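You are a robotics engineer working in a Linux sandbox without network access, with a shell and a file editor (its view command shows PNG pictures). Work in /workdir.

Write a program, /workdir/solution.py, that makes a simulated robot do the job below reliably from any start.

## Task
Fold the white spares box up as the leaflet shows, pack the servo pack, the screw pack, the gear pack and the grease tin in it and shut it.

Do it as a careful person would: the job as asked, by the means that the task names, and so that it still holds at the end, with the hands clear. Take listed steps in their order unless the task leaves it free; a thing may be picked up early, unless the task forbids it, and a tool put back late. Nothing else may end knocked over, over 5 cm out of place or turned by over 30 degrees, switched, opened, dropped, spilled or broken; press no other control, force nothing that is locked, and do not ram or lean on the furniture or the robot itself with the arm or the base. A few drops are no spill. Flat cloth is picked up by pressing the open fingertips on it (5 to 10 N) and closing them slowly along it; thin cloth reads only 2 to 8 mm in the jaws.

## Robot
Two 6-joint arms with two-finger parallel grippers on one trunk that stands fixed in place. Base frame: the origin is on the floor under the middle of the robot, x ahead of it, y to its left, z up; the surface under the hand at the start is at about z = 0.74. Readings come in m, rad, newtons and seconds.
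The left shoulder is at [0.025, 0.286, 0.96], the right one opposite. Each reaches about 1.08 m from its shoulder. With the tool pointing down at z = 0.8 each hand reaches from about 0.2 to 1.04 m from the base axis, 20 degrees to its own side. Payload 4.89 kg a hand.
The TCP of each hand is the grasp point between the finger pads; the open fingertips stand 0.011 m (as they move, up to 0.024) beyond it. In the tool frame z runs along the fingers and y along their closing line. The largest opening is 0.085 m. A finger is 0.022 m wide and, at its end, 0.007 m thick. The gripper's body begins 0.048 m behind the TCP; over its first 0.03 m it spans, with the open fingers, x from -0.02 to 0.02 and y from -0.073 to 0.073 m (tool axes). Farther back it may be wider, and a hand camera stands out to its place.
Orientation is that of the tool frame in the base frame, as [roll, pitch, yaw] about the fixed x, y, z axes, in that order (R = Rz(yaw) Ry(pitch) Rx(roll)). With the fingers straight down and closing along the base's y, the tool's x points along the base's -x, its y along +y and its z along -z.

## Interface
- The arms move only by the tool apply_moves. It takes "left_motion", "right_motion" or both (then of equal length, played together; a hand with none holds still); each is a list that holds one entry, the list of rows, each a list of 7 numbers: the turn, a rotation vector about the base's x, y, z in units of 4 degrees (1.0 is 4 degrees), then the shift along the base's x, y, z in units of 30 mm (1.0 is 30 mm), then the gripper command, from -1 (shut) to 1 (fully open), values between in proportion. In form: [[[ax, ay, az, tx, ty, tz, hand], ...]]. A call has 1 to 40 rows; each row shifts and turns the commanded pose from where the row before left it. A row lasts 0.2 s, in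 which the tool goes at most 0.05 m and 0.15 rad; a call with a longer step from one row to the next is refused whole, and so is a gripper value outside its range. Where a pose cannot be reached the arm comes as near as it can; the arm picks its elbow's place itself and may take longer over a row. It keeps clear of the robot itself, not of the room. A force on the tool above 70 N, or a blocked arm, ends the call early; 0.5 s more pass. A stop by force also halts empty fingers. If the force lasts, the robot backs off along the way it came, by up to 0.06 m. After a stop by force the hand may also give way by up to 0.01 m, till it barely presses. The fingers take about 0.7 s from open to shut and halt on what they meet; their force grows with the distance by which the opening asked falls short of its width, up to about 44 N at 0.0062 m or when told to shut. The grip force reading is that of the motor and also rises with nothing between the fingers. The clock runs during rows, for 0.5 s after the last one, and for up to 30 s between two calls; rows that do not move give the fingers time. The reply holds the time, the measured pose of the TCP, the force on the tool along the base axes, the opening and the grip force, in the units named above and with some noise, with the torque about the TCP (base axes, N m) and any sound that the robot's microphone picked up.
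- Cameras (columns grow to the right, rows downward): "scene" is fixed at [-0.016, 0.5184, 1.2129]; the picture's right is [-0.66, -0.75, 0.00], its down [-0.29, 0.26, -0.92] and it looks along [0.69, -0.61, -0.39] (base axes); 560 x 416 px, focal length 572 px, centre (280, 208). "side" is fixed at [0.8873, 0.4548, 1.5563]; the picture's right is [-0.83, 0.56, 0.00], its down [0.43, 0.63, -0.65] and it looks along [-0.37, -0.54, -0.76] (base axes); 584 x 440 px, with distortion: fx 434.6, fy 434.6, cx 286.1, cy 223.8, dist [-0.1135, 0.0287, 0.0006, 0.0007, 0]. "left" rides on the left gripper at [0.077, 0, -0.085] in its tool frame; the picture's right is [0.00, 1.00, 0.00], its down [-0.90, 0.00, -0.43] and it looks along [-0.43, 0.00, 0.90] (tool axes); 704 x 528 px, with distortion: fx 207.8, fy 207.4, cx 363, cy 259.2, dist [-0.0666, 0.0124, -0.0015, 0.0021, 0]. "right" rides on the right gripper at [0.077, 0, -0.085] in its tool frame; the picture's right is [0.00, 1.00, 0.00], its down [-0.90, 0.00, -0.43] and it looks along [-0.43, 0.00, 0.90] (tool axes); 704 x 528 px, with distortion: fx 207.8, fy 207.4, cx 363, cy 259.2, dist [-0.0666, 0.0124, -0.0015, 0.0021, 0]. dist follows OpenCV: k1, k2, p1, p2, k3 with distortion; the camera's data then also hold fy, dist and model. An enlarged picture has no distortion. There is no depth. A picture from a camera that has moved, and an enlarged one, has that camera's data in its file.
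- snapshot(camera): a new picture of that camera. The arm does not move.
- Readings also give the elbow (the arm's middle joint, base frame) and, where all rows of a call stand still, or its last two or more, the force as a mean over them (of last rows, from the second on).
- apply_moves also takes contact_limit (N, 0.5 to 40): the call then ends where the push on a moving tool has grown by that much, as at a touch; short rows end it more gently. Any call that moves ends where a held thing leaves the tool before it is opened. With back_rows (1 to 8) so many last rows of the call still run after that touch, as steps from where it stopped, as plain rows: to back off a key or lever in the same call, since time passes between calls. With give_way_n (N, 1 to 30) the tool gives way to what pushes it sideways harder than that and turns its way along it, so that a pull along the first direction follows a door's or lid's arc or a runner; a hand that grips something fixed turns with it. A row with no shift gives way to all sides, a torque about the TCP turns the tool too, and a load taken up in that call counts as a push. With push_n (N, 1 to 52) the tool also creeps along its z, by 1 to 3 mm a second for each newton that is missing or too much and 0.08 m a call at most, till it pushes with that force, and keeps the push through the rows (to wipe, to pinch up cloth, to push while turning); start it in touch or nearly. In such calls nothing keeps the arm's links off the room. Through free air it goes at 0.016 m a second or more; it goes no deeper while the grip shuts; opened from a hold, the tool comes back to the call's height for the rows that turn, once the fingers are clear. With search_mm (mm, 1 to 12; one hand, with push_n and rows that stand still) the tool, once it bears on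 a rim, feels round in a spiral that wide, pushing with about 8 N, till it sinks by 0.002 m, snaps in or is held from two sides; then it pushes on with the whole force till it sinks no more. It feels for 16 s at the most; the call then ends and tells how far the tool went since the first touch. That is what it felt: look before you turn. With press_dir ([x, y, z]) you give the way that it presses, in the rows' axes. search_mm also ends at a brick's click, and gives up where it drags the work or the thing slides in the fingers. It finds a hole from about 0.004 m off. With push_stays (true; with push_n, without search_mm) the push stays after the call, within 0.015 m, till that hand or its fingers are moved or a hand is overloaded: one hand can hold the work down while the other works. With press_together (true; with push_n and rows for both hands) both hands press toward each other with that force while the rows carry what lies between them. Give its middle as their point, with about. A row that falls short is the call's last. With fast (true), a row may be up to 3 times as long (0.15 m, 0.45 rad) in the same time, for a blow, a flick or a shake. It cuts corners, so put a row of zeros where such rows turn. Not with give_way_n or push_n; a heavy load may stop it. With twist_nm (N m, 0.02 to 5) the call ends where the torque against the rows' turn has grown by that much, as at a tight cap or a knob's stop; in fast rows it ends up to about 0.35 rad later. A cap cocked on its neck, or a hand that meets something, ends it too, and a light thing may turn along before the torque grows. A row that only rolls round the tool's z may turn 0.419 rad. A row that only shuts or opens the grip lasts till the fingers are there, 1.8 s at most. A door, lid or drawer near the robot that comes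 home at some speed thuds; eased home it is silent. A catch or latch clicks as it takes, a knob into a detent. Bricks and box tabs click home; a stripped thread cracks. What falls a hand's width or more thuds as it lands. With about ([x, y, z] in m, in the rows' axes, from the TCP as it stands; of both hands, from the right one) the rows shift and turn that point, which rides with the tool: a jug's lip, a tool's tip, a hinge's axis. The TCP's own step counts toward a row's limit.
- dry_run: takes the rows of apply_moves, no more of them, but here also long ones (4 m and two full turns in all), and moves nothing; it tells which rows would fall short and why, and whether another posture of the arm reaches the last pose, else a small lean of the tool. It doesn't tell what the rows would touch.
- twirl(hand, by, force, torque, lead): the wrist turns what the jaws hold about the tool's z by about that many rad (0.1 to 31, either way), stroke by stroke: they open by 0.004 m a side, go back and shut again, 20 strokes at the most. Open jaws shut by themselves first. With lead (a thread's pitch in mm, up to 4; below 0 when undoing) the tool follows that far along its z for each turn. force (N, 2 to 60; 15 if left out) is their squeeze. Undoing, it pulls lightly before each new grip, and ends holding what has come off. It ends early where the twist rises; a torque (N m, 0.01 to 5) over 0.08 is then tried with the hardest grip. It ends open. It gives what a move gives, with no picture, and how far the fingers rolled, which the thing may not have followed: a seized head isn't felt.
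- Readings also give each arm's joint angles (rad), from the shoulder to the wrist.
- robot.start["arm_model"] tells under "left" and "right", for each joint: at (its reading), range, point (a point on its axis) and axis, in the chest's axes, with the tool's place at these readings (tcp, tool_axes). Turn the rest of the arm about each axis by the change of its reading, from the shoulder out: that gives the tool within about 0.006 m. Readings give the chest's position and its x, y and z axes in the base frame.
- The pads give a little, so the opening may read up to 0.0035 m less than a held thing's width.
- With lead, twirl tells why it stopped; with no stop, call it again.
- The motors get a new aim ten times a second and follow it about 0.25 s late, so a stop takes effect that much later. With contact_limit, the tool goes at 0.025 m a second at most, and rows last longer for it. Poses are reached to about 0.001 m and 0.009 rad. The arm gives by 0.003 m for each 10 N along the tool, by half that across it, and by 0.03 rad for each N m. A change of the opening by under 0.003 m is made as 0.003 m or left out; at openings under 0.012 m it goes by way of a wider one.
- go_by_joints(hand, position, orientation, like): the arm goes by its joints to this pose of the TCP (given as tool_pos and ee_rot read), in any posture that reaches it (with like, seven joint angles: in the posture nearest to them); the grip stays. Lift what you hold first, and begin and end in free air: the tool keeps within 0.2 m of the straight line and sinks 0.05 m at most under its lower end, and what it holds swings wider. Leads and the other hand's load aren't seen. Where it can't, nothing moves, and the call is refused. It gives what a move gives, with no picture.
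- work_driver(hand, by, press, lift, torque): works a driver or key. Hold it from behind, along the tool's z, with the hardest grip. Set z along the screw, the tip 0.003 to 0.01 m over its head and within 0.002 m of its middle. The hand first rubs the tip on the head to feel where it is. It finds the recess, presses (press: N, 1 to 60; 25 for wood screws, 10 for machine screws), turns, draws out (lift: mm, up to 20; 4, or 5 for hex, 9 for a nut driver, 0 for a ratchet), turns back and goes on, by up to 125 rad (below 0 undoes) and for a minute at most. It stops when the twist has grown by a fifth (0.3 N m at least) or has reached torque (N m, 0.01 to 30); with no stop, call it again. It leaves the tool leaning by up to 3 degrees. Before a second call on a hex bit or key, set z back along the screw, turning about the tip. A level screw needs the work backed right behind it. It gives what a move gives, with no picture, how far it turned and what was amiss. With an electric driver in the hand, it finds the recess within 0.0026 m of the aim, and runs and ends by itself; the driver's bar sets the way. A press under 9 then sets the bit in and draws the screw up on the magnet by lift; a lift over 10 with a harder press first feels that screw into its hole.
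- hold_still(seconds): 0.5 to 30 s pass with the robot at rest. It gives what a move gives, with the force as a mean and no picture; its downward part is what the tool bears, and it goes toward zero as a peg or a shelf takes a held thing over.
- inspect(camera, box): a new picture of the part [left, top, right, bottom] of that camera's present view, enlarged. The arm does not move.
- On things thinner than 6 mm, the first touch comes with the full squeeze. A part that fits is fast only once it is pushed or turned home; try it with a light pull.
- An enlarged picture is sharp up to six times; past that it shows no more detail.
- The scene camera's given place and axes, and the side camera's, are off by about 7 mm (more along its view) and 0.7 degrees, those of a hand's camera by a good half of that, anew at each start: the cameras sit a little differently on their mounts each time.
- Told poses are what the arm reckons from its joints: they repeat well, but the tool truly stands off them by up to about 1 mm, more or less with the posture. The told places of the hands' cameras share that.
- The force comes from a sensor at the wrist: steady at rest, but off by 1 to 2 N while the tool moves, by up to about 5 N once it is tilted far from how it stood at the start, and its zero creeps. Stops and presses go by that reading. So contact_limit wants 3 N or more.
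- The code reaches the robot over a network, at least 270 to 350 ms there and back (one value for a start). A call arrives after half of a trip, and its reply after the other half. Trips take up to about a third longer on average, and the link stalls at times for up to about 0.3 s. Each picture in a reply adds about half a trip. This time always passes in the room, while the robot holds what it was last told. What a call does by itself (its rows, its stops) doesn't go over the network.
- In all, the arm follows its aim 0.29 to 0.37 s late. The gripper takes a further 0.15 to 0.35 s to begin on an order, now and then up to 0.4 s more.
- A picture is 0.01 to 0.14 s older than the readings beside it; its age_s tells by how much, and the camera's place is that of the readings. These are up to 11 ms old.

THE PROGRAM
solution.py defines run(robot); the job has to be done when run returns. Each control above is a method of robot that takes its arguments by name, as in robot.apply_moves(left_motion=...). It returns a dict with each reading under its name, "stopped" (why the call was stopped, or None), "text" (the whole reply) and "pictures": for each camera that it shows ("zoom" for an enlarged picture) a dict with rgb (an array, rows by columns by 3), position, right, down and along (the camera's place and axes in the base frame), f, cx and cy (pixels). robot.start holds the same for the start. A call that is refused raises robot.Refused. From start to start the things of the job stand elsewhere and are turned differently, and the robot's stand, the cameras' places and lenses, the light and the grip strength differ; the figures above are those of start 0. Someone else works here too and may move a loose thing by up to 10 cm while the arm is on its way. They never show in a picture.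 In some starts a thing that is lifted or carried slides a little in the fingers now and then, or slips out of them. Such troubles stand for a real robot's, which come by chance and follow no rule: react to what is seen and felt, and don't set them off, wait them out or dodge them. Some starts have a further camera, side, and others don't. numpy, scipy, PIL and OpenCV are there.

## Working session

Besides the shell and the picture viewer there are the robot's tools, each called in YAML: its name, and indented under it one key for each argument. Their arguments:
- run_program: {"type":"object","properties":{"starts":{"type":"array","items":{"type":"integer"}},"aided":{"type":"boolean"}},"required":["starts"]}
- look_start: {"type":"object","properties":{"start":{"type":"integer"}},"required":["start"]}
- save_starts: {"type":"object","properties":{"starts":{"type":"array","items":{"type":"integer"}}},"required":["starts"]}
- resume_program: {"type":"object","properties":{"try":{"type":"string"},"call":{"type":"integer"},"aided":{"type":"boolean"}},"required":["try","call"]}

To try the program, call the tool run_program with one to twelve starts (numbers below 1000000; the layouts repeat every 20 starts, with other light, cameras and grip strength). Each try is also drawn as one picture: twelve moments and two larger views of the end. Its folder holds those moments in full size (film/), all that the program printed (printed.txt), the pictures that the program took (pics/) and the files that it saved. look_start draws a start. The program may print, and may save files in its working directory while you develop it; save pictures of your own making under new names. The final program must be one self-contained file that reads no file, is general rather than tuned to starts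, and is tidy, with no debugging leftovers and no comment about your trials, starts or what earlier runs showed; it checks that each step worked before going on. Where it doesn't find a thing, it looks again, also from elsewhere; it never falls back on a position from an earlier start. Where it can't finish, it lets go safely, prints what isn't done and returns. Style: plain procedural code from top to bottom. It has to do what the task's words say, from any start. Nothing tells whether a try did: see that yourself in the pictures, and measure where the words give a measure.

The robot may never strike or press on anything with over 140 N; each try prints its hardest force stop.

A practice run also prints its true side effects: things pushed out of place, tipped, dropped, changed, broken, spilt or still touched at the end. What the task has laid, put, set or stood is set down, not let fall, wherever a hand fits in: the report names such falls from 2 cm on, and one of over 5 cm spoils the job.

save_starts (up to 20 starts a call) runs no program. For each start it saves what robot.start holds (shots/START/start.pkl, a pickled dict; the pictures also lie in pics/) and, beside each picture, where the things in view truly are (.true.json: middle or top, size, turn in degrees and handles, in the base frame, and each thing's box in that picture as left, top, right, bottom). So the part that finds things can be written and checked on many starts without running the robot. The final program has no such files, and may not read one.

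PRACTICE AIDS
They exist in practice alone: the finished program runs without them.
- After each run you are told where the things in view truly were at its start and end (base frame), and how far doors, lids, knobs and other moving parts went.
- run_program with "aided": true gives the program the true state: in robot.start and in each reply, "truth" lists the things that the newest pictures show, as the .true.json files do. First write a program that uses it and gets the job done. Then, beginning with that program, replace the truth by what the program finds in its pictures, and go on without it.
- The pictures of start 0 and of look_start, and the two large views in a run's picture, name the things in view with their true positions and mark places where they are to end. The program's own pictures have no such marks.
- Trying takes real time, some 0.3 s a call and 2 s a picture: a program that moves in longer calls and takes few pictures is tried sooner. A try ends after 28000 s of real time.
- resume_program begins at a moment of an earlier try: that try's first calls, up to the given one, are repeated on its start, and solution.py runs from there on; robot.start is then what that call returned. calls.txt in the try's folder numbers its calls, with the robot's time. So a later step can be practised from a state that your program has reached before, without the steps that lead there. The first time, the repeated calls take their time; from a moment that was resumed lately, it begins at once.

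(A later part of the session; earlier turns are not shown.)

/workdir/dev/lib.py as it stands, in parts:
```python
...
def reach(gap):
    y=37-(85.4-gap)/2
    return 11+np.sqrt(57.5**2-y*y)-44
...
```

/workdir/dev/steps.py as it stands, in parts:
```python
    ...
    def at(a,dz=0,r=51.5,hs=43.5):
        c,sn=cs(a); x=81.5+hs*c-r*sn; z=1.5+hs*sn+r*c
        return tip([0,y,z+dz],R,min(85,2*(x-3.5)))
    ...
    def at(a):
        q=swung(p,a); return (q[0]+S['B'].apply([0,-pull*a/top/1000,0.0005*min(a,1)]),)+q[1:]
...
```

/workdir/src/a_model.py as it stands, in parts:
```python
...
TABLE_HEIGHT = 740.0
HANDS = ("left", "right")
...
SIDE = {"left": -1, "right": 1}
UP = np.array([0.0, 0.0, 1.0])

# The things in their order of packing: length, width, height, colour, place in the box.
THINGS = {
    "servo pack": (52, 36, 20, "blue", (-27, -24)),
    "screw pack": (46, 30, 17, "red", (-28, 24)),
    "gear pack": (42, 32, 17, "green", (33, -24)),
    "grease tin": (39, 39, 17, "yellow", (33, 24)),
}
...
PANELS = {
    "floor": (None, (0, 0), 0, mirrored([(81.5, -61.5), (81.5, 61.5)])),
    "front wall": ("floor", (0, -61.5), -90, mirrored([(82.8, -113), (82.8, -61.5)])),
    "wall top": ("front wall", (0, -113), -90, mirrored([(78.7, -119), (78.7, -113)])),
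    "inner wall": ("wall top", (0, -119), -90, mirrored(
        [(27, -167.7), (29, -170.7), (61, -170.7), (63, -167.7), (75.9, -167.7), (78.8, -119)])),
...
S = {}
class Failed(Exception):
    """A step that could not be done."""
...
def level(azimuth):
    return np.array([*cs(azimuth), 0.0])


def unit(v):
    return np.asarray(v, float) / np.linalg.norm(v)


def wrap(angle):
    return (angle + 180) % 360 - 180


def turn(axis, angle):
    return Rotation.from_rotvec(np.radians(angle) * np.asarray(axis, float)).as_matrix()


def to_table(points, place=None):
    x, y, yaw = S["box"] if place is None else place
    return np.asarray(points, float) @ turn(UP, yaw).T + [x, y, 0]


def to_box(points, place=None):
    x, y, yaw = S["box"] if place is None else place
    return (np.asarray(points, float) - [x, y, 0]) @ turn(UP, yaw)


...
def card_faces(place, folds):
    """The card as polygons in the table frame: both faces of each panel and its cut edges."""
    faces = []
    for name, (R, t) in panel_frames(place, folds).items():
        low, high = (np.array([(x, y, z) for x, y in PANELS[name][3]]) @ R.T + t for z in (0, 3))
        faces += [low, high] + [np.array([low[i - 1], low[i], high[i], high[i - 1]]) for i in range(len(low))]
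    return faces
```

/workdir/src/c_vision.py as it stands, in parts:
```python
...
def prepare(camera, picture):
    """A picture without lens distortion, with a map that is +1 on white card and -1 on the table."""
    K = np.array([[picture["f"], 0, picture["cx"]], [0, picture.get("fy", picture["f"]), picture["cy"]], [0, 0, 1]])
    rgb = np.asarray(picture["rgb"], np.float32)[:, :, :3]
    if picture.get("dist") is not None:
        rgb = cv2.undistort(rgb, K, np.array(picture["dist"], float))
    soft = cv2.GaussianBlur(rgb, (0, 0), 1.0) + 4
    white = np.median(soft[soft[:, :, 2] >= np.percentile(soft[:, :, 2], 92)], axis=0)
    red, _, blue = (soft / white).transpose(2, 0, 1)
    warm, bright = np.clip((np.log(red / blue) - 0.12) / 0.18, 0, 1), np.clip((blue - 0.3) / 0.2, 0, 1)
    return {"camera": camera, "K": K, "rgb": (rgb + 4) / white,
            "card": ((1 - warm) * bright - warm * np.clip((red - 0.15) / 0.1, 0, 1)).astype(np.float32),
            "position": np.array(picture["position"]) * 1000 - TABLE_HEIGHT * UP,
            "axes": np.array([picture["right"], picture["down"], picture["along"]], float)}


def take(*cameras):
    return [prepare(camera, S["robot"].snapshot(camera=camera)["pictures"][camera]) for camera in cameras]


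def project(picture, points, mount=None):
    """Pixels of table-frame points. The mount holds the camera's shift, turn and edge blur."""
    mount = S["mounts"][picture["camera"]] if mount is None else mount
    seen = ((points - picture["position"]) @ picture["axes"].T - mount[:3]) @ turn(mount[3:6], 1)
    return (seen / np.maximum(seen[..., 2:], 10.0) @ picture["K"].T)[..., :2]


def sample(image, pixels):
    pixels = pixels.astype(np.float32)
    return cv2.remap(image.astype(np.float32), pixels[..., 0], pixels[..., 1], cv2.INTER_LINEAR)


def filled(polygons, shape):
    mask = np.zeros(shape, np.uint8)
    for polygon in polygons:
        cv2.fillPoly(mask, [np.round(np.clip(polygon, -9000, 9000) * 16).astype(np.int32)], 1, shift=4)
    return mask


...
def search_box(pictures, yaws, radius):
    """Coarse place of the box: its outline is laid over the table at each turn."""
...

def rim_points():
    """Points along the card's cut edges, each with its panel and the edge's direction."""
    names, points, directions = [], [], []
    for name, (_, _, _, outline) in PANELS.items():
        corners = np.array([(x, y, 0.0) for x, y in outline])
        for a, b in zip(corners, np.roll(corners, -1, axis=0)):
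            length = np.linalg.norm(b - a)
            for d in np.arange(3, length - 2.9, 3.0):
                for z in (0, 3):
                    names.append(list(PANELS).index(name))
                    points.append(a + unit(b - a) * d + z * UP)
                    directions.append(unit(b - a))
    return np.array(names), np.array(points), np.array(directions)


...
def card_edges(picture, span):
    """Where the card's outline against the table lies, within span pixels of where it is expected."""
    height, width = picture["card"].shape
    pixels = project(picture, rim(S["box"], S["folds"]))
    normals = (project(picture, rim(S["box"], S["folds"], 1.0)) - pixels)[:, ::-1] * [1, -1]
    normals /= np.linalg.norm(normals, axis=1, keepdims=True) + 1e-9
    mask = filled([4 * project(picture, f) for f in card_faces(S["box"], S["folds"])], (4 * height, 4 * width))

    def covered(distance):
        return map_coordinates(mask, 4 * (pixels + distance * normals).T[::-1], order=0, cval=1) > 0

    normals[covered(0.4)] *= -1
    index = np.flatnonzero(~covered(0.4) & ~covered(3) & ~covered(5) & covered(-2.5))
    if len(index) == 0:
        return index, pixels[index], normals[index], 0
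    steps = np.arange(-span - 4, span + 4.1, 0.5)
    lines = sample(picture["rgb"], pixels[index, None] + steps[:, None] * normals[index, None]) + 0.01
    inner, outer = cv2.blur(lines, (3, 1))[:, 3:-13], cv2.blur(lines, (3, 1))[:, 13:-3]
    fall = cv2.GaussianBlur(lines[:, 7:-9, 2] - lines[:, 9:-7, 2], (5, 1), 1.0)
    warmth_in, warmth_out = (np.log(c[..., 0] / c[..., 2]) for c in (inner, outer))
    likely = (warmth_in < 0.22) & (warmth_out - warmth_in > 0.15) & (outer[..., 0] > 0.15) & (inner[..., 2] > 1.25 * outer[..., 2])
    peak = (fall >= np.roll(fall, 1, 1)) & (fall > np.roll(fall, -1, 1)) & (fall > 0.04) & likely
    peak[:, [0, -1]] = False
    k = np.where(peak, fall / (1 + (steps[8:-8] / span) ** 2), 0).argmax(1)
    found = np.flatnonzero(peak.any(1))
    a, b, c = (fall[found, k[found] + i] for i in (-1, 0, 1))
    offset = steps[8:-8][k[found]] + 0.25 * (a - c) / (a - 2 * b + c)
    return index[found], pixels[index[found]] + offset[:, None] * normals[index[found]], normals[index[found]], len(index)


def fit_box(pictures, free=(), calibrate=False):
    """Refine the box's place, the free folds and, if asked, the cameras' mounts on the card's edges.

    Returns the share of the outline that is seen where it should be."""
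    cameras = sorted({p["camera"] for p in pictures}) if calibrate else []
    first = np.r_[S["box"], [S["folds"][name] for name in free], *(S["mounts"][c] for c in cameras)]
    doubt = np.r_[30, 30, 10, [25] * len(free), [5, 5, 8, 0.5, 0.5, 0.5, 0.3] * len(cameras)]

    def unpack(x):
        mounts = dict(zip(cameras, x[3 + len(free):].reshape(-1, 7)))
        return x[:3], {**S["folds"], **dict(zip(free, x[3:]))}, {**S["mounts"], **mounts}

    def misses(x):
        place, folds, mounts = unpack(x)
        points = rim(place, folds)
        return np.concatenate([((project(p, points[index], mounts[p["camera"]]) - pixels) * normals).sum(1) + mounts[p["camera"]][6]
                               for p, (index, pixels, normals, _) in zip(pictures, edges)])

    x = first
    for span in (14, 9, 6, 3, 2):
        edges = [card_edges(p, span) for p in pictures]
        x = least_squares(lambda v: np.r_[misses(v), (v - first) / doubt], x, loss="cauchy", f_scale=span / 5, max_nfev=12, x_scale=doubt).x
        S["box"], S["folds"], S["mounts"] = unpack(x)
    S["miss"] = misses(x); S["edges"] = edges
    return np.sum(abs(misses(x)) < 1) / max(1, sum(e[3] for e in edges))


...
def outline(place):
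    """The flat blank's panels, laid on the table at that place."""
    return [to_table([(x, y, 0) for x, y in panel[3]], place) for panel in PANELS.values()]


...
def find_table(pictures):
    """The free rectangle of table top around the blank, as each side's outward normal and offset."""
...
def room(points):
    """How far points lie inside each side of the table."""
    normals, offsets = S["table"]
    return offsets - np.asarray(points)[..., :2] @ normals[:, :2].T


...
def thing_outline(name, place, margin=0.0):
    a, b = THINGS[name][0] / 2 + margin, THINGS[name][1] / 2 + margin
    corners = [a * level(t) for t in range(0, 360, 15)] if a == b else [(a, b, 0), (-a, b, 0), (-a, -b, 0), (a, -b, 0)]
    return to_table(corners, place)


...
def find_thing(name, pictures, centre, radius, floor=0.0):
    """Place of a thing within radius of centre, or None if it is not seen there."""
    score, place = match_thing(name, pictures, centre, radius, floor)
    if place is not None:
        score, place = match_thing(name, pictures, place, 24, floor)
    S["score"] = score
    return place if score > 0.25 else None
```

```bash
cd /workdir; python3 - <<'E'
s=open('src/c_vision.py').read()
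s=s.replace("""    white = np.median(soft[soft[:, :, 2] >= np.percentile(soft[:, :, 2], 92)], axis=0)""","""    white = np.median(soft[soft.min(2) >= np.percentile(soft.min(2), 92)], axis=0)""")
s=s.replace("""    S["miss"] = misses(x); S["edges"] = edges
""","""    S["miss"] = misses(x); S["edges"] = edges  #D
""").replace('''    S["score"] = score
''','''    S["score"] = score  #D
''')
s=s.replace('''def rim_points():''','''def search_fold(pictures, name, low, high):
    """Coarse angle of a fold: the one at which the box covers most card and least table."""
    expected = S["folds"][name]
    angles = np.arange(low, high + 1, 5.0)
    scores = -0.3 * abs(angles - expected)
    for i, angle in enumerate(angles):
        faces = card_faces(S["box"], {**S["folds"], name: angle})
        for picture in pictures:
            scores[i] += (picture["card"] * filled(project_all(picture, faces), picture["card"].shape)).sum()
    S["folds"][name] = angles[scores.argmax()]


def rim_points():''')
s=s.replace('''def sample(image''','''def project_all(picture, polygons):
    return np.split(project(picture, np.concatenate(polygons)), np.cumsum([len(p) for p in polygons])[:-1])


def sample(image''')
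s=s.replace('''filled([4 * project(picture, f) for f in card_faces(S["box"], S["folds"])], (4''','''filled([4 * f for f in project_all(picture, card_faces(S["box"], S["folds"]))], (4''')
open('src/c_vision.py','w').write(s)
s=open('src/a_model.py').read()
s=s.replace('(-27, -24)','(-27, -21)').replace('(33, -24)','(33, -21)').replace('(33, 24)','(33, 23)')
s=s.replace('''UP = np.array([0.0, 0.0, 1.0])
''','''OTHER = {"left": "right", "right": "left"}
UP = np.array([0.0, 0.0, 1.0])
TABLE = (0.0, 0.0, 0.0)
''')
open('src/a_model.py','w').write(s)
E
cat > src/b_arms.py <<'E'


# ---------------------------------------------------------------- arms
# A pose is the TCP's place and axes in the table frame and the opening asked of the jaws.

def measured(hand):
    reading = S["reading"]
    return (np.array(reading[hand + "_tool_pos"]) * 1000 - TABLE_HEIGHT * UP,
            Rotation.from_euler("xyz", reading[hand + "_ee_rot"]).as_matrix())


def opening(hand):
    return S["reading"][hand + "_finger_gap"] * 1000


def force(hand):
    return np.array(S["reading"][hand + "_force"])


def settle(*hands):
    """Count the next moves from where the hands are measured to be."""
    for hand in hands:
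        S["aim"][hand] = (*measured(hand), S["aim"][hand][2])


def tool(camera, lean=0.0, toward=None):
    """Fingers down, the camera toward an azimuth; the wrist leans that way or toward another."""
    upright = np.column_stack([level(camera), np.cross(-UP, level(camera)), -UP])
    return turn(level((camera if toward is None else toward) + 90), lean) @ upright


def tool_along(up, camera):
    """The wrist in the direction up from the fingertips, the camera toward an azimuth."""
    z = -unit(up)
    x = unit(level(camera) - z * (level(camera) @ z))
    return np.column_stack([x, np.cross(z, x), z])


def finger_length(gap):
    """How far the fingertips stand beyond the TCP at this opening."""
    return np.sqrt(57.5 ** 2 - (gap / 2 - 5.7) ** 2) - 33


def tip(point, axes, gap=0.0, edge=(0, 0), ask=None, frame=None):
    """The pose that puts the fingertips' middle, or a point beside it (edge), at a point of the box."""
    frame = S["box"] if frame is None else frame
    R = turn(UP, frame[2]) @ axes
    return to_table(point, frame) - R @ [*edge, finger_length(gap)], R, gap if ask is None else ask


def touching(point, normal, axes):
    """The pose in which the shut fingertips just touch a face at a point."""
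    x, y, _ = abs(axes.T @ normal)
    return tip(point + normal * (11 * x + 7 * y), axes)


def shifted(pose, by):
    return pose[0] + by, pose[1], pose[2]


def raised(pose, by):
    return shifted(pose, by * UP)


def asking(pose, gap):
    return pose[0], pose[1], gap


def viewing(x, y, height, camera=180):
    """The pose in which a hand's camera stands at that height over a point of the table."""
    return np.array([x, y, height]) - tool(camera) @ [77, 0, -85], tool(camera), 0.0


def posture(hand, pose):
    """How much farther the arm could stretch in this pose, and the turn of its last joint."""
    s = -SIDE[hand]
    x, _, z = pose[1].T
    wrist = pose[0] - 242 * z - [60, 420 * s, 960 - TABLE_HEIGHT]
    pan = np.degrees(np.arctan2(wrist[1], wrist[0]) + s * np.arcsin(134 / max(134, np.hypot(*wrist[:2]))))
    link = unit(np.cross(z, level(pan + 90)))
    joint = wrist - 100 * link
    return 817 - np.hypot(joint @ level(pan), joint[2]), np.degrees(np.arctan2(np.cross(-link, x) @ z, -link @ x))


def ease(hand, poses):
    """The least margin to the arm's limits over these poses; below 0 one is out of reach."""
    return min(min(stretch - 12, 2 * (165 - abs(roll))) for stretch, roll in (posture(hand, p) for p in poses))


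def steps_through(paths, step):
    """Each hand's poses, row by row, through the given ones."""
    rows = {hand: [] for hand in paths}
    now = {hand: S["aim"][hand] for hand in paths}
    for i in range(max(len(path) for path in paths.values())):
        new = {hand: path[min(i, len(path) - 1)] for hand, path in paths.items()}
        shift = {hand: new[hand][0] - now[hand][0] for hand in paths}
        spin = {hand: np.degrees(Rotation.from_matrix(new[hand][1] @ now[hand][1].T).as_rotvec()) for hand in paths}
        count = max(1, *(int(np.ceil(max(np.linalg.norm(shift[h]) / step, np.linalg.norm(spin[h]) / 7))) for h in paths))
        for hand in paths:
            rows[hand] += [(now[hand][0] + shift[hand] * k / count, turn(spin[hand], k / count) @ now[hand][1], new[hand][2])
                           for k in range(1, count + 1)]
        now = new
    return rows


def play(rows, **options):
    """One call of apply_moves; returns why it stopped, if it did."""
    motions = {}
    for hand, poses in rows.items():
        motions[hand + "_motion"] = [[
            [*(np.degrees(Rotation.from_matrix(b[1] @ a[1].T).as_rotvec()) / 4).tolist(), *((b[0] - a[0]) / 30).tolist(),
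             float(np.clip(b[2] / 42.5 - 1, -1, 1))] for a, b in zip([S["aim"][hand]] + poses, poses)]]
    S["reading"] = reply = S["robot"].apply_moves(**motions, **options)
    dbg_reply(reply)  #D
    for hand, poses in rows.items():
        S["aim"][hand] = poses[-1]
    S["clicks"] += sum(line.count("click") for line in reply["text"].split("\n") if line.startswith("heard"))
    if reply["stopped"] or "out of reach" in reply["text"]:
        settle(*HANDS)
        return reply["stopped"] or "a pose is out of reach"
    return None


def move(paths, step=40.0, carrying=False, **options):
    """Take the hands through their poses together. Returns False if a touch, or the loss of what
    is carried, ended the move early."""
    rows = steps_through({hand: path if isinstance(path, list) else [path] for hand, path in paths.items()}, step)
    while any(rows.values()):
        stop = play({hand: poses[:40] for hand, poses in rows.items()}, **options)
        done = 40
        if stop and "held thing" in stop and not carrying:
            done = int(re.search(r"row (\d+)", stop).group(1)) - 1
            for hand in rows:
                S["aim"][hand] = asking(S["aim"][hand], rows[hand][done][2])
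        elif stop and ("held thing" in stop or "contact_limit" in options):
            return False
        elif stop:
            raise Failed(stop)
        rows = {hand: poses[done:] for hand, poses in rows.items()}
        if stop:
            rows = steps_through(rows, step)
    return True


def travel(goals, clear=115.0):
    """Go through free air: first straight up to a clear height, then over to the goals."""
    paths = {}
    for hand, goal in goals.items():
        start = raised(S["aim"][hand], max(0.0, clear + finger_length(0) - S["aim"][hand][0][2]))
        roll = posture(hand, goal)[1] - posture(hand, start)[1]
        halfway = Rotation.from_matrix([start[1] @ turn(UP, roll / 2), goal[1] @ turn(UP, -roll / 2)]).mean().as_matrix()
        paths[hand] = [start, ((start[0] + goal[0]) / 2, halfway, goal[2]), goal]
    move(paths)
    settle(*goals)


def bear(hand, pose, depth=11.0):
    """From a pose just over the card, press straight down with about 2 N for each mm of depth."""
    before = force(hand)
    outward = unit((pose[0] - [60, -420 * SIDE[hand], 0]) * [1, 1, 0])
    down = shifted(pose, -depth * (0.22 * outward + UP))
    move({hand: [pose, down]}, step=4)
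    move({hand: shifted(down, (force(hand) - before) * [0.18, 0.18, 0])})
    S["bearing"][hand] = pose
    dbg("bear", force(hand) - before)  #D
    return (force(hand) - before)[2]


def unbear(*hands):
    """Ease off the hands that press, the way they came."""
    paths = {hand: raised(S["bearing"].pop(hand), 3) for hand in hands if hand in S["bearing"]}
    if paths:
        move(paths, step=4)
E
cat > src/d_look.py <<'E'


# ---------------------------------------------------------------- looking

def rest(*hands):
    """Lift the hands to where their cameras see the whole box."""
    unbear(*hands)
    x, y, _ = S["box"]
    travel({hand: viewing(min(x + 20, 600), np.clip(y, -100, 140) - 135 * SIDE[hand], 275) for hand in hands}, S["clear"])


def look(expected=None):
    """Measure the box's place, and the folds given with their expected, least and greatest angle."""
    expected = expected or {}
    rest(*HANDS)
    for cameras in (HANDS, HANDS + ("scene",)):
        pictures = take(*cameras)
        for searching in (False, True):
            if searching:
                search_box(pictures, S["box"][2] + np.arange(-60, 61, 4), 150)
            S["folds"].update({name: angles[0] for name, angles in expected.items()})
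            fit_box(pictures)
            for name, (_, low, high) in expected.items():
                search_fold(pictures, name, low, high)
            seen = fit_box(pictures, [name for name in PANELS if name in expected or S["folds"][name] != 0])
            dbg_look(seen, searching)  #D
            if seen > 0.5:
                return pictures
    raise Failed("the box is not seen where it should be")


def overview(x=500, y=0):
    """Pictures of the whole table from high above it and from the fixed camera."""
    unbear(*HANDS)
    goals = {}
    for hand in HANDS:
        position, axes, _ = viewing(x, y - 190 * SIDE[hand], 500)
        goals[hand] = (position, turn(level(90), 8) @ axes, 0.0)
    travel(goals, 250)
    return take("left", "right", "scene")


def calibrate(pictures):
    """Find how the cameras sit on their mounts, from the blank as seen from several sides."""
    x, y, _ = S["work"]
    travel({hand: viewing(x + 60, y - 75 * SIDE[hand], 270, 100 * SIDE[hand]) for hand in HANDS})
    pictures = pictures + take(*HANDS)
    travel({hand: viewing(x, y - 150 * SIDE[hand], 240, -140 * SIDE[hand]) for hand in HANDS})
    pictures += take(*HANDS)
    for _ in range(2):
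        seen = fit_box(pictures, [name for name in PANELS if S["folds"][name] != 0], calibrate=True)
    dbg_look(seen, False); dbg("mounts", *(S["mounts"][c] for c in HANDS))  #D
    if seen < 0.5:
        raise Failed("the blank's outline is not seen clearly")


def find_things(names, pictures):
    """Note where these things lie; those that are not seen are looked for from other places."""
    for view in ((500, 0), (580, 90), (440, -90), None):
        for name in names:
            S["things"][name] = find_thing(name, pictures, (650, 50), 500)
        names = [name for name in names if S["things"][name] is None]
        if not names:
            return
        if view:
            pictures = overview(*view)
    raise Failed("not found: " + ", ".join(names))


def far_room(points):
    """Least distance of points from the table's sides where the leaflet or the next table may be."""
    return room(points)[..., S["table"][0][:, 0] > -0.3].min()


def working_place():
    """Where the blank lies best for both arms, its lid away from the robot and clear of the leaflet."""
    places = [(x, y, -90.0) for x in range(470, 600, 3) for y in range(-80, 120, 5)]
    places.sort(key=lambda p: np.hypot(p[0] - 528, (p[1] - 40) / 2))
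    for place in places:
        floor = to_table([(x, y, 0) for x in (-100, 100) for y in (-85, 85)], place)
        hands = to_table([(x, y, 0) for x, y in ((-240, 183), (-60, 315), (60, 315), (240, 183))], place)
        if room(floor).min() >= 0 and far_room(hands) >= 0 and far_room(to_table((0, 49, 0), place)) >= 245:
            return np.array(place)
    return None


def survey():
    """Find the blank, the table and the things, and choose the place to work at."""
    for view in ((500, 0), (580, 90), (440, -90)):
        pictures = overview(*view)
        S["box"] = np.array([600.0, 50.0, 0.0])
        search_box(pictures, range(-180, 180, 4), 500)
        if fit_box(pictures, calibrate=True) > 0.5:
            find_table(pictures)
            S["work"] = working_place()
            if S["work"] is not None:
                calibrate(pictures)
                find_things(list(THINGS), pictures)
                dbg("work", S["work"], S["table"][1]); dbg_things()  #D
                return
    raise Failed("the flat blank, or room to fold it, is not found")
E
cat > src/e_things.py <<'E'


# ---------------------------------------------------------------- moving the things

def block(x0, x1, y0, y1, frame):
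    return to_table([(x0, y0, 0), (x1, y0, 0), (x1, y1, 0), (x0, y1, 0)], frame)


def hull(polygons):
    return cv2.convexHull(np.concatenate(polygons)[:, :2].astype(np.float32))[:, 0].astype(float)


def apart(a, others):
    """The gap between a convex polygon and the nearest of some others; below 0 they overlap."""
    gaps = [np.inf]
    for b in others:
        sides = np.concatenate([p[:, :2] - np.roll(p[:, :2], 1, axis=0) for p in (a, b)])
        normals = sides[:, ::-1] * [1, -1] / np.linalg.norm(sides, axis=1, keepdims=True)
        p, q = a[:, :2] @ normals.T, b[:, :2] @ normals.T
        gaps.append(max((p.min(0) - q.max(0)).max(), (q.min(0) - p.max(0)).max()))
    return min(gaps)


def other_things(name):
    return [thing_outline(other, place) for other, place in S["things"].items() if other != name]


def walls():
    """The standing walls as seen from above, widened by the room that a finger's joint takes."""
    if S["folds"]["front wall"] < 45:
        return [block(66 * s, 125 * s, -118, 118, S["box"]) for s in (-1, 1) if S["folds"]["side", s] > 20]
    return [block(*limits, S["box"]) for limits in ((-97, -68, -70, 230), (68, 97, -70, 230), (-85, 85, -72, -48), (-85, 85, 50, 230))]


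def floor_under(place):
    x, y, _ = to_box([place[0], place[1], 0])
    return 3.0 if abs(x) < 80 and abs(y) < 60 else 0.0


# A grasp is the hand, the azimuth of its camera in the thing's own frame, and its lean.

def span(name, grasp):
    return THINGS[name][0 if grasp[1] % 180 else 1]


def grasp_pose(name, grasp, place, height, spare):
    """The pose with the fingertips at that height and the jaws that much wider than the thing."""
    return tip((0, 0, height + 0.2 * grasp[2]), tool(grasp[1], grasp[2]), span(name, grasp) + max(0, spare),
               ask=span(name, grasp) + spare, frame=place)


def grasp_fits(name, grasp, place, spare):
    """Whether the arm reaches the thing there, with room for the jaws and for the camera."""
    half = (span(name, grasp) + spare) / 2 + 9
    jaws = block(-12, 12, -half, half, (place[0], place[1], place[2] + grasp[1]))
    camera = to_table(100 * level(grasp[1]), place)
    return (apart(jaws, other_things(name)) > 3 and apart(jaws, walls()) > 0 and far_room(camera) > -10
            and ease(grasp[0], [grasp_pose(name, grasp, place, z, spare) for z in (7, 100)]) > 0)


def choose_grasp(name, lengthwise):
    """The easiest grasp for a thing where it lies, and how much wider than it the jaws may open."""
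    length, width = THINGS[name][:2]
    place = S["things"][name]
    hands = sorted(HANDS, key=lambda hand: SIDE[hand] * (place[1] - S["work"][1]))
    for lean in (0,) if lengthwise else (0, 20, 35):
        for spare in (22, 10):
            for hand in hands:
                if length == width:
                    options = [((place[0], place[1], 90 + t), 90) for t in (0, 30, -30, 60, -60, 90, -90)]
                else:
                    options = [(place, camera) for camera in ((90, -90) if lengthwise else (90, -90, 0, 180))]
                    options.sort(key=lambda option: abs(wrap(place[2] + option[1] - 180)))
                for frame, camera in options:
                    if grasp_fits(name, (hand, camera, lean), frame, spare):
                        S["things"][name] = np.array(frame)
                        return (hand, camera, lean), spare
    return None, None


def pick(name, lengthwise):
    """Look at the thing from just above and take it. Returns the grasp, or None if there is none."""
    for _ in range(6):
        grasp, spare = choose_grasp(name, lengthwise)
        if grasp is None:
            return None
        hand, planned = grasp[0], S["things"][name]
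        floor = floor_under(planned)
        make_way(OTHER[hand])
        travel({hand: grasp_pose(name, grasp, planned, 100, spare)}, S["clear"])
        place = find_thing(name, take(hand), planned, 120, floor)
        dbg_thing(name, place, grasp, spare)  #D
        if place is None:
            find_things([name], overview())
            continue
        twist = (place[2] - planned[2] + 90) % 180 - 90 if THINGS[name][0] > THINGS[name][1] else 0
        S["things"][name] = place = np.array([place[0], place[1], planned[2] + twist])
        if np.hypot(*(place - planned)[:2]) > 12 or abs(twist) > 20 or not grasp_fits(name, grasp, place, spare - 4):
            continue
        move({hand: grasp_pose(name, grasp, place, floor + (60 if floor else 35), spare)})
        if move({hand: grasp_pose(name, grasp, place, floor + 7, spare)}, step=5, contact_limit=10):
            move({hand: [grasp_pose(name, grasp, place, floor + 7, -9)] * 4})
            dbg("  gripped", opening(hand))  #D
            if abs(opening(hand) - span(name, grasp)) < 4.5:
                return grasp
            move({hand: [grasp_pose(name, grasp, place, floor + 7, spare)] * 3})
    raise Failed("the %s could not be picked up" % name)


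def carry(name, grasp, place, height):
    """Carry the held thing to a place and set it down. Returns False if it was lost on the way."""
    hand, floor = grasp[0], floor_under(place)
    start, goal = (grasp_pose(name, grasp, p, height, -9) for p in (S["things"][name], place))
    roll = posture(hand, goal)[1] - posture(hand, start)[1]
    halfway = Rotation.from_matrix([start[1] @ turn(UP, roll / 2), goal[1] @ turn(UP, -roll / 2)]).mean().as_matrix()
    S["carrying"] = hand
    held = move({hand: [start, ((start[0] + goal[0]) / 2, halfway, goal[2]), goal]}, step=25, carrying=True)
    held = held and opening(hand) > span(name, grasp) - 5
    if held:
        settle(hand)
        move({hand: grasp_pose(name, grasp, place, floor + 7, -9)}, step=5, carrying=True, contact_limit=8)
        move({hand: [asking(S["aim"][hand], span(name, grasp) + 7)] * 3})
        S["things"][name] = np.array(place)
    S["carrying"] = None
    dbg("  carried", name, place, held)  #D
    travel({hand: asking(grasp_pose(name, grasp, place, 100, 7), S["aim"][hand][2])}, 100)
    found = find_thing(name, take(hand), place, 24, floor) if held else None
    dbg_thing(name, found)  #D
    if found is None:
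        find_things([name], overview())
    else:
        S["things"][name] = found
    return found is not None


def make_way(hand):
    """Keep a hand high on its own side while the other one works."""
    goal = viewing(420, S["work"][1] - 360 * SIDE[hand], 340)
    if np.linalg.norm(goal[0] - S["aim"][hand][0]) > 10:
        unbear(hand)
        travel({hand: goal}, 150)


def set_aside(name, zones):
    """Put a thing down at the nearest free spot outside the zones."""
    for _ in range(3):
        grasp = pick(name, lengthwise=False)
        if grasp is None:
            raise Failed("the %s cannot be reached" % name)
        here = S["things"][name]
        spots = [np.array([x, y, 180.0 - grasp[1]]) for x in range(280, 900, 10) for y in range(-450, 500, 10)]
        spots.sort(key=lambda spot: np.hypot(*(spot - here)[:2]))
        for spot in spots:
            shape = thing_outline(name, spot)
            if (room(shape).min() > 20 and far_room(spot) > 60 and apart(shape, zones) > 12 and apart(shape, other_things(name)) > 28
                    and grasp_fits(name, grasp, spot, 10) and any(grasp_fits(name, (grasp[0], c, 0), spot, 26) for c in (90, -90))):
                break
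        else:
            raise Failed("there is no free spot for the " + name)
        if carry(name, grasp, spot, 70 if walls() else 36):
            return
    raise Failed("the %s could not be set aside" % name)


def clear_zones(zones):
    """Set aside every thing that lies in the zones."""
    for _ in range(8):
        names = [name for name, place in S["things"].items() if apart(thing_outline(name, place), zones) < 5]
        if not names:
            return
        names.sort(key=lambda name: choose_grasp(name, False)[0] is None)
        set_aside(names[0], zones)
    raise Failed("the things could not be cleared out of the way")


def work_zones(place):
    """What the blank, and the fingers at its edges, take up at a place."""
    return [hull(outline(place)), block(-166, 166, -16, 16, place), block(-152, 152, 167, 199, place),
            block(-135, 135, -135, 135, place), block(-90, 90, -205, 300, place)]


def in_box(name):
    corners = to_box(thing_outline(name, S["things"][name]))
    return abs(corners[:, 0]).max() < 70 and -43 < corners[:, 1].min() and corners[:, 1].max() < 52


def pack(name):
    """Put a thing in the box, at its own place or the nearest free one."""
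    for _ in range(5):
        if in_box(name):
            return
        grasp = pick(name, lengthwise=True)
        if grasp is None:
            set_aside(name, work_zones(S["box"]))
            continue
        own = THINGS[name][4]
        for x, y in sorted(((own[0] + i, own[1] + k) for i in range(-80, 81, 2) for k in range(-60, 61, 2)),
                           key=lambda p: np.hypot(p[0] - own[0], p[1] - own[1])):
            place = np.array([*to_table((x, y, 0))[:2], S["box"][2] - 90 - grasp[1]])
            if (abs(x) < 50 and -41 < y - THINGS[name][1] / 2 and y + THINGS[name][1] / 2 < 47
                    and apart(thing_outline(name, place), other_things(name)) > 3 and grasp_fits(name, grasp, place, 4)):
                break
        else:
            raise Failed("there is no room in the box for the " + name)
        carry(name, grasp, place, 72)
    if not in_box(name):
        raise Failed("the %s is not in the box" % name)
E
```

```text
(no output)
```

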